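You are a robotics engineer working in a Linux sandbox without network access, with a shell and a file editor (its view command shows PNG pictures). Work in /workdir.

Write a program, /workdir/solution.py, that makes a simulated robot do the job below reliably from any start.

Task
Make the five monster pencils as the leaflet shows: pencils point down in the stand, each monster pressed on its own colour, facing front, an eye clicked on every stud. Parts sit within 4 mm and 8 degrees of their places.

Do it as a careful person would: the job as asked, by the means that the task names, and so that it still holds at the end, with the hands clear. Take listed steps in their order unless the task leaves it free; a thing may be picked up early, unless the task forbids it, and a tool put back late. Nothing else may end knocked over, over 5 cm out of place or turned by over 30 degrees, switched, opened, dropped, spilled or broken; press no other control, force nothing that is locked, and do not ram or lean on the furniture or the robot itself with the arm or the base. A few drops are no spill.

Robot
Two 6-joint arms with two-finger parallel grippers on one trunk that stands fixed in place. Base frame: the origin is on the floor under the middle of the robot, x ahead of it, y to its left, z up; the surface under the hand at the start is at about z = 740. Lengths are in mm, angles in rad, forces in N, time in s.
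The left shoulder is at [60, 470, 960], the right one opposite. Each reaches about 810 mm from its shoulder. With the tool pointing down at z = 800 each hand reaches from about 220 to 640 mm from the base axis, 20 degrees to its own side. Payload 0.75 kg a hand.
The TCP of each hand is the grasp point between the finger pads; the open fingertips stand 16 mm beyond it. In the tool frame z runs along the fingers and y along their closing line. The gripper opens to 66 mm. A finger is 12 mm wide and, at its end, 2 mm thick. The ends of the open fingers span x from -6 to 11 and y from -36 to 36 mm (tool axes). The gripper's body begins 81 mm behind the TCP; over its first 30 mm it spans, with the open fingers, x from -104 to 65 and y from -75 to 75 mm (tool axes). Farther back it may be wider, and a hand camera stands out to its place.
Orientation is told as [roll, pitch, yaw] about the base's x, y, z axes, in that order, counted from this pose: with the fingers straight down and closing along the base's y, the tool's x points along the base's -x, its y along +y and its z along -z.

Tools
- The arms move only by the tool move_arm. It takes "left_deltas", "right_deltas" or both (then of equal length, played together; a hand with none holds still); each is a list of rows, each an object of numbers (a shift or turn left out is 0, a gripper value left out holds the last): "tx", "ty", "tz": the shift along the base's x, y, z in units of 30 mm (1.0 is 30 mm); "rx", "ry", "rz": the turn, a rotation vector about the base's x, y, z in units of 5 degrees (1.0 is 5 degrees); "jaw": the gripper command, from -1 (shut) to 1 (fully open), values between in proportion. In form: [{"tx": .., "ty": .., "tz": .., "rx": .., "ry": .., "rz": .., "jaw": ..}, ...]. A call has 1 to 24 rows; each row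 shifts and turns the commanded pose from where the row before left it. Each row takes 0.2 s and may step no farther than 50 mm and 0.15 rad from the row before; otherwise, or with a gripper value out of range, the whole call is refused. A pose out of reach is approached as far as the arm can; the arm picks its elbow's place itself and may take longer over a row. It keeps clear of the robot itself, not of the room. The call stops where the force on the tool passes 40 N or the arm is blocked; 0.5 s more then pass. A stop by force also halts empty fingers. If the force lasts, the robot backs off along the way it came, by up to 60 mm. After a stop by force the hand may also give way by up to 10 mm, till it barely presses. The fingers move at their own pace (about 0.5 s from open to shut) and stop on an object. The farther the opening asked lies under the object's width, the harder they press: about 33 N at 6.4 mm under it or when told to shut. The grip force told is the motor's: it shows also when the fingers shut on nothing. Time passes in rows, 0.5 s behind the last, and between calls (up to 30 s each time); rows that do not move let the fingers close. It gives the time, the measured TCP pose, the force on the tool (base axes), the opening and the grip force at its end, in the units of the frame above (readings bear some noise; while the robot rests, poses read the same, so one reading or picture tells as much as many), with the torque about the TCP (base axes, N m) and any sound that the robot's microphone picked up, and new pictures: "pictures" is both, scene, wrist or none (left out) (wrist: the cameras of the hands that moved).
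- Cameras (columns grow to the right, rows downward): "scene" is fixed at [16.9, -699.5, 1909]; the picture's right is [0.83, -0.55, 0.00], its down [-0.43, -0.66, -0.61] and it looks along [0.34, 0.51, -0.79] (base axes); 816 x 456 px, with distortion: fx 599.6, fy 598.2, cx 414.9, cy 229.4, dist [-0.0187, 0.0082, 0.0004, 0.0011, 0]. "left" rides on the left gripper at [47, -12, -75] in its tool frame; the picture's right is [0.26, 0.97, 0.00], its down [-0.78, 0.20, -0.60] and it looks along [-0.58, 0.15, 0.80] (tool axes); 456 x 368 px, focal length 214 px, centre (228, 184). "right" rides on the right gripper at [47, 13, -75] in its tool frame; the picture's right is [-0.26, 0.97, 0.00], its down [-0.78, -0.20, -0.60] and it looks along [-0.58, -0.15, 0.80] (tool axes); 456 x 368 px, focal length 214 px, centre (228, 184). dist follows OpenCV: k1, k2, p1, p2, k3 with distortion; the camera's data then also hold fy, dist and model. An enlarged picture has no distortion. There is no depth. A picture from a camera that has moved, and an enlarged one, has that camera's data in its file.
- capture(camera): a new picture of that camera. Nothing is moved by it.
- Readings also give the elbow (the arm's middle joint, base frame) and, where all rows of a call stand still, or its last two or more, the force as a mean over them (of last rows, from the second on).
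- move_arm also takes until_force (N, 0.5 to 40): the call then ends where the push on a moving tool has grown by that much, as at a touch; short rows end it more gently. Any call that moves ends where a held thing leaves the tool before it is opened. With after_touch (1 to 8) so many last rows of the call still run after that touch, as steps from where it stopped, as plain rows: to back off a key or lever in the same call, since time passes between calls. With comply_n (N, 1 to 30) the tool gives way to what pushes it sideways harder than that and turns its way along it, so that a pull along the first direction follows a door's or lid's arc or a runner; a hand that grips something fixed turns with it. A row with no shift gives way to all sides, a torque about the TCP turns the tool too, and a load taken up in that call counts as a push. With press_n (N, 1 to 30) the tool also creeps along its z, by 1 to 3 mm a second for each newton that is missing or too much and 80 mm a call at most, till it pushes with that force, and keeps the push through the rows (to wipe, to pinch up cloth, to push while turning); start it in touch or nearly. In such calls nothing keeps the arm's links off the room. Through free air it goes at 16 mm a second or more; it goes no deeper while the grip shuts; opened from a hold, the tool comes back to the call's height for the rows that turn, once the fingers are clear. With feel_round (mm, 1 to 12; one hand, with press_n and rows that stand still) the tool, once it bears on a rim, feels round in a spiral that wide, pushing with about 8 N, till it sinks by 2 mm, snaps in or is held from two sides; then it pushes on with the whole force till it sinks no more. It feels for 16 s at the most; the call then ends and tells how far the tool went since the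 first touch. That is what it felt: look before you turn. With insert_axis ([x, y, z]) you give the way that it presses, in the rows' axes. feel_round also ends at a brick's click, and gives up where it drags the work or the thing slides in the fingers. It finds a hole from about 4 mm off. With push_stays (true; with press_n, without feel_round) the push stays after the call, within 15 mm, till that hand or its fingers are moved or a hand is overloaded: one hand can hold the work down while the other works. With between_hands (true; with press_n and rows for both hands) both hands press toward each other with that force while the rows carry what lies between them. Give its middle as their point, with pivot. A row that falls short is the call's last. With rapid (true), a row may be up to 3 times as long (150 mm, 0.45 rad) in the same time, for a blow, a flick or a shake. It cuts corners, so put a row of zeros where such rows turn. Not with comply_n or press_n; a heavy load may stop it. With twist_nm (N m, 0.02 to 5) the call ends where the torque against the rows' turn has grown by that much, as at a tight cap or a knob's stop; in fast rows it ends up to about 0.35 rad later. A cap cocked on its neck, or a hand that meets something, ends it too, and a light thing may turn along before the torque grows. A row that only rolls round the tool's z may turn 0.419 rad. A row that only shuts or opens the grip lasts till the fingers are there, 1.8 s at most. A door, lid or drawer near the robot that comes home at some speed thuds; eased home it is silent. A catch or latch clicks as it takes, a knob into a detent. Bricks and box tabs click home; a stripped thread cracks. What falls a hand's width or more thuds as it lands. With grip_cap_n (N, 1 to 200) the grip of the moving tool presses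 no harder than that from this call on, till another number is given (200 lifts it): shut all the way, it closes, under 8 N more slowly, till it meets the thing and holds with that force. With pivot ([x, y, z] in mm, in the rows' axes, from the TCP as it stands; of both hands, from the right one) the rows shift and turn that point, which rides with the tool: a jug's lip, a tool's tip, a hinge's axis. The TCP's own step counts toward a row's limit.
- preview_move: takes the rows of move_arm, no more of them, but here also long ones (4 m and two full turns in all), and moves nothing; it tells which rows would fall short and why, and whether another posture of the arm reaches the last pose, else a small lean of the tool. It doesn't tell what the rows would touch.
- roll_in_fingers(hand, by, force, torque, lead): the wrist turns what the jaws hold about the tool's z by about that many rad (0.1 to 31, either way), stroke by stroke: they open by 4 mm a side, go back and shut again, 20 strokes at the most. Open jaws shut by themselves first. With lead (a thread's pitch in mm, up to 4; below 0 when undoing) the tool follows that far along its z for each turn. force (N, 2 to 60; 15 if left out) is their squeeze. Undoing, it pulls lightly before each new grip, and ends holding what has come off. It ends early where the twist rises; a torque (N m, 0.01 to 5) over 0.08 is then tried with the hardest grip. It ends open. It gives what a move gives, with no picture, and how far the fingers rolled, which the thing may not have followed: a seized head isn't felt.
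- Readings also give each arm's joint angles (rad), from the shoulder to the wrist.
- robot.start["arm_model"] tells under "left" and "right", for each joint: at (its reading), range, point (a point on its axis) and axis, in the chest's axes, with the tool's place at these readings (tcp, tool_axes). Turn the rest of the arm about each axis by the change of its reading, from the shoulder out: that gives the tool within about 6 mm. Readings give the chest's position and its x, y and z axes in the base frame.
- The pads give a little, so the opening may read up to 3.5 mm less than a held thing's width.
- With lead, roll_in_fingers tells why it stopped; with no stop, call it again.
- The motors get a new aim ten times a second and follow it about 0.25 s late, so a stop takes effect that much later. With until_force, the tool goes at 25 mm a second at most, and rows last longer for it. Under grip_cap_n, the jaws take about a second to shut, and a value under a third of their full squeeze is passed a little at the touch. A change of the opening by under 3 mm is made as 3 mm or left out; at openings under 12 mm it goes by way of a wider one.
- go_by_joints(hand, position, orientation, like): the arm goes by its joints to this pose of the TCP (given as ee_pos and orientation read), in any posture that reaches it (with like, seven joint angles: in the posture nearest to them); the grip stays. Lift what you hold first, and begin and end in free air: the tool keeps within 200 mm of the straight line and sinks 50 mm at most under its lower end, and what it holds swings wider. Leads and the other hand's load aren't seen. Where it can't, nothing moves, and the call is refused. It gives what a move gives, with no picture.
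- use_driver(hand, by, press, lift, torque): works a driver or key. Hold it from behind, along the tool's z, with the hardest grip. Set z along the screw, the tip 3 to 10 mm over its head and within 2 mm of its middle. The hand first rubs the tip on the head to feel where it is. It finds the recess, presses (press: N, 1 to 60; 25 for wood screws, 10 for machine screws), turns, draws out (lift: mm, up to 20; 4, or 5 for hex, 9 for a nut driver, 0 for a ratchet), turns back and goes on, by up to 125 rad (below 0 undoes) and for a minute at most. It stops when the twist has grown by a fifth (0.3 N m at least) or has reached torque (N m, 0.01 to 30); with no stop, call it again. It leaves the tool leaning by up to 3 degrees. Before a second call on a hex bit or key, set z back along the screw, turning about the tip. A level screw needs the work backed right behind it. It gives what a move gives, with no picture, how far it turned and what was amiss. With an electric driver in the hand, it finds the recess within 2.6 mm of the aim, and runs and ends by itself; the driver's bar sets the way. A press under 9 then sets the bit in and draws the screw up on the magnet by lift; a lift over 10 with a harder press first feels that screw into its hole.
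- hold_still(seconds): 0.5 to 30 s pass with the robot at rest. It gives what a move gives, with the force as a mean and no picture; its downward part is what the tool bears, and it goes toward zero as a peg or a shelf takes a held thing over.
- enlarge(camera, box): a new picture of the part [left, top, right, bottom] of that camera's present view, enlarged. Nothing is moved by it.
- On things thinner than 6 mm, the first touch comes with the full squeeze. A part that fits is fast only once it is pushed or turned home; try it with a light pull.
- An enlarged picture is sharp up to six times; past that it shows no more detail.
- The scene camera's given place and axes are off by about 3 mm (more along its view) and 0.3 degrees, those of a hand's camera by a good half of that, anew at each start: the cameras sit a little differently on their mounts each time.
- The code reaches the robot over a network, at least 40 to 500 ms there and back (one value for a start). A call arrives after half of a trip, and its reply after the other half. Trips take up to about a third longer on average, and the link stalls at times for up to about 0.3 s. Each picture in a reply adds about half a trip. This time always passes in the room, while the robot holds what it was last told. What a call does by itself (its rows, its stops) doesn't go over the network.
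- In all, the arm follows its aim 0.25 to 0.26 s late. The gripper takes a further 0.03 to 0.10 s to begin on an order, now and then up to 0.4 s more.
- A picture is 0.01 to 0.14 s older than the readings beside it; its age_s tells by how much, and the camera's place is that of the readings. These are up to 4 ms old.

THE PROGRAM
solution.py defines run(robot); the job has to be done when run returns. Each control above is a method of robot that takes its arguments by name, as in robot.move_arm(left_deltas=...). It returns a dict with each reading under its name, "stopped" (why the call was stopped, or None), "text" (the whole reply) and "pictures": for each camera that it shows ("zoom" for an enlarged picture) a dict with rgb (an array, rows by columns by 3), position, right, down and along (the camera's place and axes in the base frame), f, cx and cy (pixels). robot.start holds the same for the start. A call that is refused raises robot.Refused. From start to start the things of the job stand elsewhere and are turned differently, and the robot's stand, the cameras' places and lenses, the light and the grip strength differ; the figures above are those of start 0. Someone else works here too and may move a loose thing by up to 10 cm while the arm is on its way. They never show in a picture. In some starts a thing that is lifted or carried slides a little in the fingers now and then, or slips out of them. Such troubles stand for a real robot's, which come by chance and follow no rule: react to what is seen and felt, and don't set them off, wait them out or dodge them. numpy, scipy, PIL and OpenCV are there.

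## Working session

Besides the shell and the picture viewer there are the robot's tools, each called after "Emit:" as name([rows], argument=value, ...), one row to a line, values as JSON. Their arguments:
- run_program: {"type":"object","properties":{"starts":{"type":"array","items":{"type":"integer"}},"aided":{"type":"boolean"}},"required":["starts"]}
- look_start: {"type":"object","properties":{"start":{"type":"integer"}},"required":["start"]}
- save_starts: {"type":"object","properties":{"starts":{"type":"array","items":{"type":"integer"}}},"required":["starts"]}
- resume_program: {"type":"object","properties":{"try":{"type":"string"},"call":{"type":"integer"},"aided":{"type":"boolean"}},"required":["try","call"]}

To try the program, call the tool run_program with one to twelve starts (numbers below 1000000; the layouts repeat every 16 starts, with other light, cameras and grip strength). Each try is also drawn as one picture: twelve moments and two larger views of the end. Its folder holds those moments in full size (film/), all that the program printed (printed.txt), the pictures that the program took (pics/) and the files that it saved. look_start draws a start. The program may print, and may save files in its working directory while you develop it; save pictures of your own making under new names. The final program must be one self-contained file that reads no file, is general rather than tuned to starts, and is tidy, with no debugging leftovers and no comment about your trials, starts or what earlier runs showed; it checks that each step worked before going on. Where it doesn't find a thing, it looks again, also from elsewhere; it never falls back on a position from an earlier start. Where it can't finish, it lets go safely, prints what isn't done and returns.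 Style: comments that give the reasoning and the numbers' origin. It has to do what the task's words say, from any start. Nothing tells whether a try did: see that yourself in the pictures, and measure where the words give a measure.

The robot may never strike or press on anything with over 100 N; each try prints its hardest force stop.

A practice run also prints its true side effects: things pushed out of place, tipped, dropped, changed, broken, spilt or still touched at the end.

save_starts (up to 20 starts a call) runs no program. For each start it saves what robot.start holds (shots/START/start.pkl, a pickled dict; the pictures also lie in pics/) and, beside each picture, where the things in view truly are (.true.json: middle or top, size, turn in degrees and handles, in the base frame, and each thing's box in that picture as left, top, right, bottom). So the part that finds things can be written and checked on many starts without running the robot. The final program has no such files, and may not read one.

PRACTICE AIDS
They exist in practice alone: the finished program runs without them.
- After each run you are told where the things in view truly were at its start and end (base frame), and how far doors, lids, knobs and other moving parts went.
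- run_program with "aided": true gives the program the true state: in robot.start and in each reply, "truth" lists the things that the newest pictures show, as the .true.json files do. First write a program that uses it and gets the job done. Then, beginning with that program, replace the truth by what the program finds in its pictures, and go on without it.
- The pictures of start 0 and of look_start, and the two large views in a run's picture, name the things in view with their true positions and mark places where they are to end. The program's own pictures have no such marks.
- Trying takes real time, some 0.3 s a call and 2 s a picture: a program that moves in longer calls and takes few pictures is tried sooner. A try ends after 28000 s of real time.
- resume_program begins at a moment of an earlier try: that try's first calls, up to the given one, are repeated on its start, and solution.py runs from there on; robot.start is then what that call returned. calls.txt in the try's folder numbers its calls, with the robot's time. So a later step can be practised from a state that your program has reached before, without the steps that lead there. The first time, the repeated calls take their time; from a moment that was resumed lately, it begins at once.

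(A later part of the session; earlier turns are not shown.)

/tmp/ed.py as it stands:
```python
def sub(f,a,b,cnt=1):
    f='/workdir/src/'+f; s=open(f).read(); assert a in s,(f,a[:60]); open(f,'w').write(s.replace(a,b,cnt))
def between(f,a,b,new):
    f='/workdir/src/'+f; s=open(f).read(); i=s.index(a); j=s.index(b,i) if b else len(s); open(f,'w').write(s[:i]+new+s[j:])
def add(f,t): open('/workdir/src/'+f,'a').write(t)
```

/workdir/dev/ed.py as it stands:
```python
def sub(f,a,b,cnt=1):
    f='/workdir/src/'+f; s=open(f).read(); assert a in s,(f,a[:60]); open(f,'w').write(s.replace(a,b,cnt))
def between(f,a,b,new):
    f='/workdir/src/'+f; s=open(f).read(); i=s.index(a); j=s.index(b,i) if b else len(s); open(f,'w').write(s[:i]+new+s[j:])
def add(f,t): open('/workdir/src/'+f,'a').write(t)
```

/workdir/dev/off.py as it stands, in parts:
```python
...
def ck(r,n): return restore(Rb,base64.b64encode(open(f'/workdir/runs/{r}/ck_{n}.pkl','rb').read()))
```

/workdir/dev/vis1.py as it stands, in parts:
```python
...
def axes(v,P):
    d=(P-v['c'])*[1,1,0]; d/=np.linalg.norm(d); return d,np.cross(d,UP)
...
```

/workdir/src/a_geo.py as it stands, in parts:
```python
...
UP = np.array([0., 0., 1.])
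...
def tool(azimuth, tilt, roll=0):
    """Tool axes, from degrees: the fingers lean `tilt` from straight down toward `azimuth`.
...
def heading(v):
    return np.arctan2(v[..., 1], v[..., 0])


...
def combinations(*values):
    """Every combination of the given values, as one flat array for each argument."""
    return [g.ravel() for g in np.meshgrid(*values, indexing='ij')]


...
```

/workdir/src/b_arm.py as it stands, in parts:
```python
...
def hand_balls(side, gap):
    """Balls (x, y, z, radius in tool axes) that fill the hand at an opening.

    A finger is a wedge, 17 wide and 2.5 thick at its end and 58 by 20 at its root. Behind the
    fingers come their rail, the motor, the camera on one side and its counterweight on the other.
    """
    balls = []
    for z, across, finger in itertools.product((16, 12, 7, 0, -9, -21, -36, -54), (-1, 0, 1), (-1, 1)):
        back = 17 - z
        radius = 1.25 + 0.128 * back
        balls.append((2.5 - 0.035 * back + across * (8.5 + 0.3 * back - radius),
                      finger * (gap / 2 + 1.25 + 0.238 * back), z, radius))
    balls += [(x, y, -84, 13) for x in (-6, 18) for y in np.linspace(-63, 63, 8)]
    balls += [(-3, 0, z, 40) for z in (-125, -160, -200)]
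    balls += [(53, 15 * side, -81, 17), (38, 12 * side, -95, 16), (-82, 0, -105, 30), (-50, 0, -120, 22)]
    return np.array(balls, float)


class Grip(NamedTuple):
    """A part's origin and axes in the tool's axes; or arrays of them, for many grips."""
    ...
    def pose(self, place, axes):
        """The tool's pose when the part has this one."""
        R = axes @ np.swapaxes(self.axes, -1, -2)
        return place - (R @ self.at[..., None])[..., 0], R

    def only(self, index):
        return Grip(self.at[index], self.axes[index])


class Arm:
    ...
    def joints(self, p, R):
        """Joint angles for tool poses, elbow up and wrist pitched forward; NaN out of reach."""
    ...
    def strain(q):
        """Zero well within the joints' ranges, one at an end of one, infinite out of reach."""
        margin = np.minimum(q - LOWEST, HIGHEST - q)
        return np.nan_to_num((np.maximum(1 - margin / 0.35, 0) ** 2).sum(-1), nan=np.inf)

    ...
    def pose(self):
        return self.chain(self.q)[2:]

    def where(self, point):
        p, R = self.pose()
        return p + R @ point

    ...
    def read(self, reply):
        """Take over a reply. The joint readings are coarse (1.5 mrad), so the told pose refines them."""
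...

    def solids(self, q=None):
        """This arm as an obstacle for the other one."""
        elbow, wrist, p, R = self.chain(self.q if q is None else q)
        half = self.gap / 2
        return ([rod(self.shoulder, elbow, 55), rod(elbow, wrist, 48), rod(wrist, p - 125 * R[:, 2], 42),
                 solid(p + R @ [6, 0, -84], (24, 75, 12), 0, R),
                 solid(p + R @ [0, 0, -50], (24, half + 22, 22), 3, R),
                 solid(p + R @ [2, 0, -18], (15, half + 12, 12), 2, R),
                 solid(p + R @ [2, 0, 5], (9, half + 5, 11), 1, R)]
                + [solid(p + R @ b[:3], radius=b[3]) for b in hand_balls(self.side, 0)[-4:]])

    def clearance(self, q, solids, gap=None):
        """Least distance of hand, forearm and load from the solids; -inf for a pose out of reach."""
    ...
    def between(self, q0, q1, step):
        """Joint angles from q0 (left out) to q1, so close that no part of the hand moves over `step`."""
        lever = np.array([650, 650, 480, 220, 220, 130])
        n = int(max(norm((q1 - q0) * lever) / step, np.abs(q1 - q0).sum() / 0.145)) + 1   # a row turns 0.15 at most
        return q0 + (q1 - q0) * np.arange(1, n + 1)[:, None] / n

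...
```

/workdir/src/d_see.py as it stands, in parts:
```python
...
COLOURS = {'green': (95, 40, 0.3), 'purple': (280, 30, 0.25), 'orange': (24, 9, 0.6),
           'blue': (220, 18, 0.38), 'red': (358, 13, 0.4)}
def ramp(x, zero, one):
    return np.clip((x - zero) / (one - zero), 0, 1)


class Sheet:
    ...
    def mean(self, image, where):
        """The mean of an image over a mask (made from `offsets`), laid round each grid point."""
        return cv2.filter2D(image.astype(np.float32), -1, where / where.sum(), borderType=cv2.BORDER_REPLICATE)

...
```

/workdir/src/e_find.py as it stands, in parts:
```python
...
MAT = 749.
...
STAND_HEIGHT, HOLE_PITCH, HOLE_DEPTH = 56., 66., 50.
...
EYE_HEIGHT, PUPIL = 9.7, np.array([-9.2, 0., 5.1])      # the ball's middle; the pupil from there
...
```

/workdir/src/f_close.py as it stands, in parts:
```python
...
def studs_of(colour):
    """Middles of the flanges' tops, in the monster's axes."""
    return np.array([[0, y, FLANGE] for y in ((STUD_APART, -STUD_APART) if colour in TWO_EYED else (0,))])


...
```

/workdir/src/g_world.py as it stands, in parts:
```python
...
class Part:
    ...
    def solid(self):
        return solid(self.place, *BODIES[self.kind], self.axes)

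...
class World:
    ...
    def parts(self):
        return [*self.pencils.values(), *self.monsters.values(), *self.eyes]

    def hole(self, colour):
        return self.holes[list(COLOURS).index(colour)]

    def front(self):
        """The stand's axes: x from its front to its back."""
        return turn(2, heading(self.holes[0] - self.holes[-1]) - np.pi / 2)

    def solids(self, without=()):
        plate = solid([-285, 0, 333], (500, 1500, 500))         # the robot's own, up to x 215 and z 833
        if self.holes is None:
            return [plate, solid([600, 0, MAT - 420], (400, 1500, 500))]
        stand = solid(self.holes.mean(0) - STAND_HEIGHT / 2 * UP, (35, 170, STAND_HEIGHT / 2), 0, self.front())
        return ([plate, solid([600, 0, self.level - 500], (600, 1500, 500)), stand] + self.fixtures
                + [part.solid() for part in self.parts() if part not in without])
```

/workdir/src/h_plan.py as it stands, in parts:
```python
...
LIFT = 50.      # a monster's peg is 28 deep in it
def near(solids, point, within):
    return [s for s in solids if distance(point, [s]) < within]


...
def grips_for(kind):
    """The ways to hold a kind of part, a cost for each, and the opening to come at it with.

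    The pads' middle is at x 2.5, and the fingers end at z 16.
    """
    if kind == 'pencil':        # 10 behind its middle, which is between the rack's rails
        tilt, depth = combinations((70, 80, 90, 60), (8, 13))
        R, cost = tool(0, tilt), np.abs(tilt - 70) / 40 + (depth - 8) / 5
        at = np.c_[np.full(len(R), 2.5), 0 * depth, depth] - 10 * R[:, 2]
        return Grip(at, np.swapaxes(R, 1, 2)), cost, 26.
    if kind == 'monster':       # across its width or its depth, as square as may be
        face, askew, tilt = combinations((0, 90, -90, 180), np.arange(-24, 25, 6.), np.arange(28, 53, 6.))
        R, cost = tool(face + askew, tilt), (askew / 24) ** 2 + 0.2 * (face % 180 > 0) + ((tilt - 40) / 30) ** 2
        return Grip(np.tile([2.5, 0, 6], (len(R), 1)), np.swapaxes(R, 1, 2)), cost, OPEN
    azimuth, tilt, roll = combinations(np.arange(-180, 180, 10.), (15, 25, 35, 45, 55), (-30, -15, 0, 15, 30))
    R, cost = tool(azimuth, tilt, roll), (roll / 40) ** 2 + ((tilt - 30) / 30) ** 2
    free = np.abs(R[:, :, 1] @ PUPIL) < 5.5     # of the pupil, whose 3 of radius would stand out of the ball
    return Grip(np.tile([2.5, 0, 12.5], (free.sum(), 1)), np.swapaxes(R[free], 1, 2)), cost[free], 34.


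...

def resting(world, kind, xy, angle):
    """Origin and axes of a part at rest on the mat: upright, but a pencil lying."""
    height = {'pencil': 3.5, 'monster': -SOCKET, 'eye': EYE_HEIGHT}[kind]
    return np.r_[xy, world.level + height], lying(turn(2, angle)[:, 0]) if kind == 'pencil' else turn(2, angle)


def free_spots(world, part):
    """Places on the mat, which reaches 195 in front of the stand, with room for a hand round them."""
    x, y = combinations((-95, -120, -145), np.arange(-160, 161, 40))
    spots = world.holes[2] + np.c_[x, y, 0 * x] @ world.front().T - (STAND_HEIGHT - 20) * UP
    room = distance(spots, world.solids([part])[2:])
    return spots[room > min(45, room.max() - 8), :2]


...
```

View /tmp/a.png

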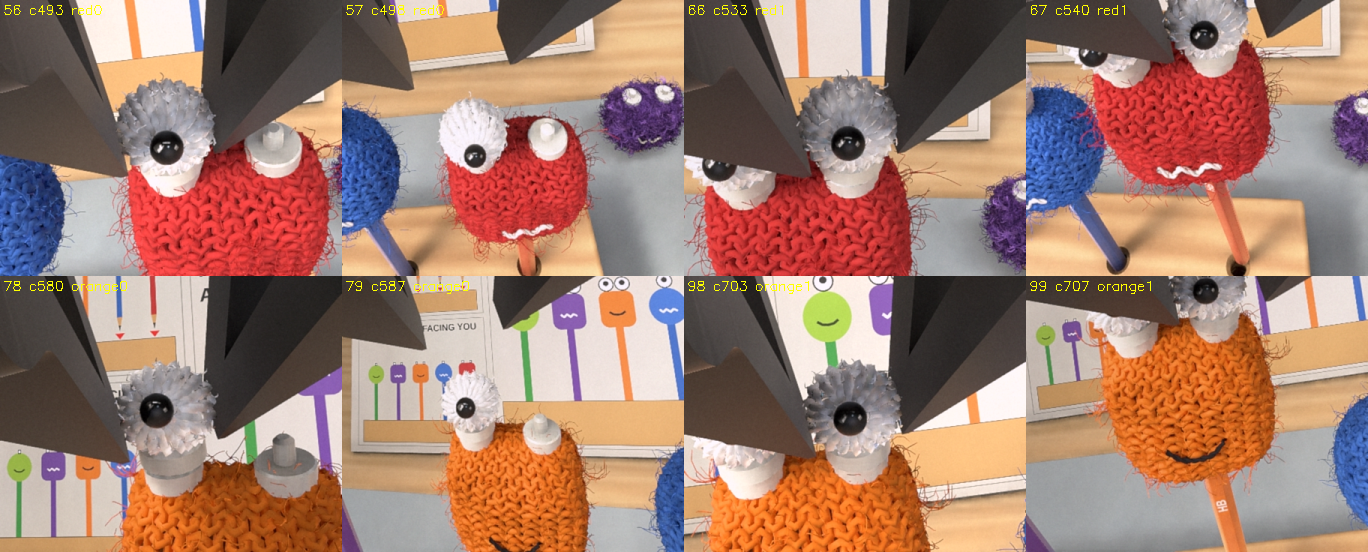

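View /workdir/runs/028_start7/film.png

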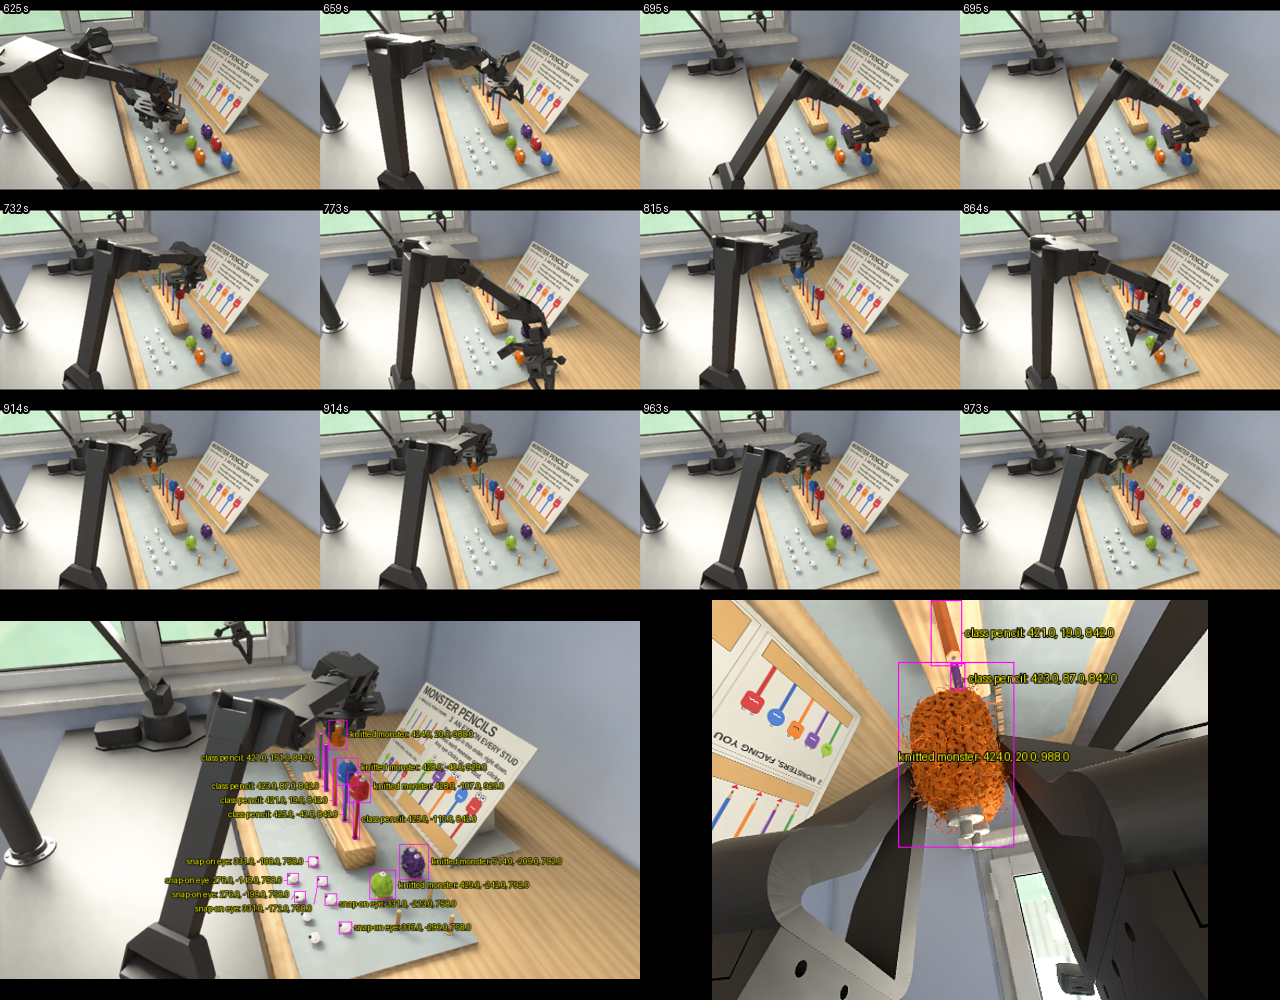

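```bash
cd /workdir; python3 - <<'E'
exec(open('/workdir/dev/ed.py').read())
sub('b_arm.py',"itertools.product((16, 12, 7, 0,","itertools.product((14.8, 11, 6, 0,")
between('h_plan.py',"    azimuth, tilt, roll = combinations(np.arange(-180, 180, 10.), (15","def resting(",'''    # An eye: the pupil, 3 in radius, may hardly stand out of the ball toward a pad, and no corner
    # of a fingertip may come lower than its foot. Past a roll of 105 the camera can't see under it.
    azimuth, tilt, roll = combinations(np.arange(-180, 180, 10.), np.arange(12, 53, 8.), np.arange(-105, 106, 15.))
    R = tool(azimuth, tilt, roll)
    pupil = np.abs(R[:, :, 1] @ PUPIL)
    cost = 0.3 * (roll / 90) ** 2 + ramp(pupil, 5, 7.2) ** 2
    fit = (pupil < 7.2) & (np.abs(R[:, 2]) @ [7.5, 14.5, 3.5] < EYE_HEIGHT)
    return Grip(np.tile([2.5, 0, 12.5], (fit.sum(), 1)), np.swapaxes(R[fit], 1, 2)), cost[fit], 26.


def effort(arm, grips, place, axes, solids, gap, rise=LIFT):
    """For each grip, the cost of holding a part at a pose and `rise` over it; infinite if it can't be.

    A nearly straight elbow and a turned forearm both make fine moves and pushes go astray.
    Fingertips may come close to the mat; from other things the hand should keep 8.
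    """
    p, R = grips.pose(place, axes)
    q, above = arm.joints(p, R), arm.joints(p + rise * UP, R)
    awkward = ramp(q[..., 2], 1.3, 0.5) ** 2 + 0.3 * (np.abs(q[..., 3]) + np.abs(q - above).sum(-1))
    cost = arm.strain(q) + arm.strain(above) + np.nan_to_num(awkward)
    reached = np.isfinite(cost)
    room, over_mat = (arm.clearance(q[reached], some, gap) for some in (near(solids[1:], place, 250), solids[:1]))
    cost[reached] += np.where((room > 0.5) & (over_mat > -0.5), 4 * ramp(room, 8, 0) ** 3 + ramp(over_mat, 3, -1) ** 2, np.inf)
    return cost


''')
between('g_world.py',"    def solids(self","",'''    def solids(self, without=()):
        """The mat, the robot's own plate (up to x 215 and z 833), the stand, and then all else."""
        mat = solid([600, 0, self.level - 500], (600, 1500, 500))
        plate = solid([-285, 0, 333], (500, 1500, 500), 4)
        if self.holes is None:
            return [mat, plate, solid([600, 0, MAT], (400, 1500, 80))]
        stand = solid(self.holes.mean(0) - STAND_HEIGHT / 2 * UP, (35, 170, STAND_HEIGHT / 2), 0, self.front())
        return [mat, plate, stand] + self.fixtures + [part.solid() for part in self.parts() if part not in without]


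''')
sub('h_plan.py',"world.solids([part])[2:])","world.solids([part])[1:])")
E
python3 build.py; cat > /tmp/c.py <<'E'
exec(open('/workdir/dev/off.py').read())
g,lk,gap=grips_for('eye'); print(len(lk))
for d in [(0,0),(0,50),(0,100),(-50,0),(-100,150)]:
  rig=ck('023_start7','pencils'); w=rig.world; sh=np.r_[d,0]+[100,0,0]; w.holes=w.holes+sh; w.fixtures=[np.r_[f[:3]+sh,f[3:]] for f in w.fixtures]; w.eyes=[]
  for c,m in w.monsters.items(): m.place=w.hole(c)+125*UP; m.axes=np.eye(3); w.pencils[c].place+=sh
  print(d)
  for colour in COLOURS:
    m=w.monsters[colour]; S=m.place+studs_of(colour)+EYE_HEIGHT*UP; o=[]
    for k in range(len(S)):
      for second in range(len(S)):
        solids=w.solids([m])+([solid(S[1-k],radius=9.5)] if second else [])
        C=np.array([effort(a,g,S[k],np.eye(3),solids,gap,34)+lk for a in rig.arms]); s,i=np.unravel_index(C.argmin(),C.shape); a=rig.arms[s]; q=a.joints(*g.only(i).pose(S[k],np.eye(3)))
        o.append('%s%d%s %.1f n%d az%d t%d sl%d r%.1f q3 %.2f'%('LR'[s],k,'+'*second,C.min(),(C<C.min()+1.5).sum(),np.degrees(heading(g.axes[i,2])),np.degrees(np.arccos(-g.axes[i,2,2])),np.degrees(np.arcsin(g.axes[i,1,2])),a.clearance(q,solids,gap)[0],q[2]))
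    print('  ',colour,' | '.join(o))
E
python3 /tmp/c.py
```

```text
894
(0, 0)
   green L0 0.1 n426 az-29 t27 sl0 r28.3 q3 1.39
   purple L0 0.1 n247 az-40 t36 sl-8 r15.8 q3 1.39 | L0+ 1.1 n36 az-29 t19 sl19 r6.2 q3 0.99 | L1 0.1 n171 az-40 t36 sl-8 r22.0 q3 1.31 | L1+ 1.4 n24 az-29 t19 sl19 r5.7 q3 0.85
   orange L0 0.1 n67 az-40 t36 sl-8 r15.8 q3 1.12 | L0+ 2.0 n1 az-40 t27 sl13 r3.5 q3 0.88 | L1 0.2 n62 az-29 t44 sl0 r22.9 q3 1.17 | L1+ 3.5 n2 az-40 t27 sl13 r1.8 q3 0.71
   blue R0 0.1 n67 az40 t36 sl8 r23.5 q3 1.16
   red R0 0.1 n228 az40 t36 sl8 r22.0 q3 1.38 | R0+ 1.2 n29 az29 t19 sl-19 r5.7 q3 0.97 | R1 0.1 n333 az40 t27 sl6 r29.6 q3 1.28 | R1+ 1.0 n44 az29 t19 sl-19 r6.2 q3 1.08
(0, 50)
   green L0 0.1 n522 az-29 t27 sl0 r28.3 q3 1.53
   purple L0 0.1 n416 az-29 t27 sl0 r18.7 q3 1.38 | L0+ 1.0 n48 az-29 t19 sl19 r6.2 q3 1.20 | L1 0.1 n360 az-40 t27 sl-6 r23.1 q3 1.30 | L1+ 1.1 n37 az-29 t19 sl19 r5.7 q3 1.11
   orange L0 0.1 n186 az-40 t36 sl-8 r15.8 q3 1.33 | L0+ 1.2 n32 az-29 t19 sl19 r6.2 q3 0.90 | L1 0.1 n129 az-40 t36 sl-8 r22.0 q3 1.24 | L1+ 1.6 n13 az-29 t19 sl19 r5.7 q3 0.74
   blue L0 0.2 n55 az-29 t44 sl0 r23.6 q3 1.15
   red R0 0.1 n79 az40 t36 sl8 r22.0 q3 1.18 | R0+ 2.6 n8 az29 t19 sl19 r5.1 q3 0.65 | R1 0.1 n156 az40 t36 sl8 r29.2 q3 1.28 | R1+ 1.4 n27 az29 t19 sl-19 r6.2 q3 0.81
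(0, 100)
   green L0 0.1 n592 az-20 t11 sl0 r30.1 q3 1.31
   purple L0 0.1 n517 az-29 t27 sl0 r18.7 q3 1.52 | L0+ 0.9 n51 az-29 t19 sl19 r6.2 q3 1.36 | L1 0.1 n472 az-29 t19 sl0 r21.6 q3 1.28 | L1+ 1.0 n45 az-29 t19 sl19 r5.7 q3 1.29
   orange L0 0.1 n382 az-29 t27 sl0 r18.7 q3 1.33 | L0+ 1.0 n46 az-29 t19 sl19 r6.2 q3 1.14 | L1 0.1 n304 az-40 t27 sl-6 r23.1 q3 1.25 | L1+ 1.1 n34 az-29 t19 sl19 r5.7 q3 1.04
   blue L0 0.1 n116 az-40 t36 sl-8 r23.5 q3 1.22
   red L0 0.2 n53 az-29 t44 sl0 r16.2 q3 1.12 | L0+ 3.3 n2 az-40 t27 sl13 r3.5 q3 0.62 | R1 0.2 n67 az40 t36 sl8 r29.2 q3 1.05 | R1+ 2.1 n1 az40 t27 sl-13 r3.5 q3 0.78
(-50, 0)
   green L0 0.1 n570 az-29 t11 sl0 r30.2 q3 1.26
   purple L0 0.1 n454 az-40 t27 sl-6 r17.6 q3 1.43 | L0+ 1.0 n48 az-29 t19 sl19 r6.2 q3 1.24 | L1 0.1 n387 az-40 t27 sl-6 r23.1 q3 1.34 | L1+ 1.1 n35 az-29 t19 sl19 r5.7 q3 1.14
   orange L0 0.1 n218 az-40 t36 sl-8 r15.8 q3 1.34 | L0+ 1.3 n31 az-29 t19 sl19 r6.2 q3 0.90 | L1 0.1 n171 az-40 t36 sl-8 r22.0 q3 1.24 | L1+ 1.8 n12 az-29 t19 sl19 r5.7 q3 0.72
   blue R0 0.1 n239 az40 t36 sl8 r23.5 q3 1.38
   red R0 0.1 n444 az40 t27 sl6 r23.2 q3 1.42 | R0+ 1.0 n39 az29 t19 sl-19 r5.7 q3 1.23 | R1 0.1 n494 az40 t27 sl6 r29.6 q3 1.49 | R1+ 1.0 n49 az29 t19 sl-19 r6.2 q3 1.32
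(-100, 150)
   green L0 0.1 n745 az-20 t11 sl0 r30.1 q3 1.83
   purple L0 0.1 n722 az-29 t11 sl0 r19.4 q3 1.73 | L0+ 0.9 n50 az-29 t19 sl19 r6.2 q3 1.87 | L1 0.1 n724 az-29 t11 sl0 r20.9 q3 1.68 | L1+ 1.0 n47 az-29 t19 sl19 r5.7 q3 1.82
   orange L0 0.1 n717 az-40 t11 sl-3 r19.2 q3 1.56 | L0+ 1.0 n49 az-29 t19 sl19 r6.2 q3 1.71 | L1 0.1 n694 az-40 t11 sl-3 r21.3 q3 1.50 | L1+ 1.0 n45 az-29 t19 sl19 r5.7 q3 1.65
   blue L0 0.1 n607 az-40 t11 sl-3 r29.0 q3 1.30
   red L0 0.1 n485 az-40 t19 sl-5 r18.6 q3 1.25 | L0+ 1.0 n45 az-29 t19 sl19 r6.2 q3 1.23 | L1 0.1 n489 az-50 t27 sl-13 r21.8 q3 1.34 | L1+ 1.1 n42 az-29 t19 sl19 r5.7 q3 1.11
```

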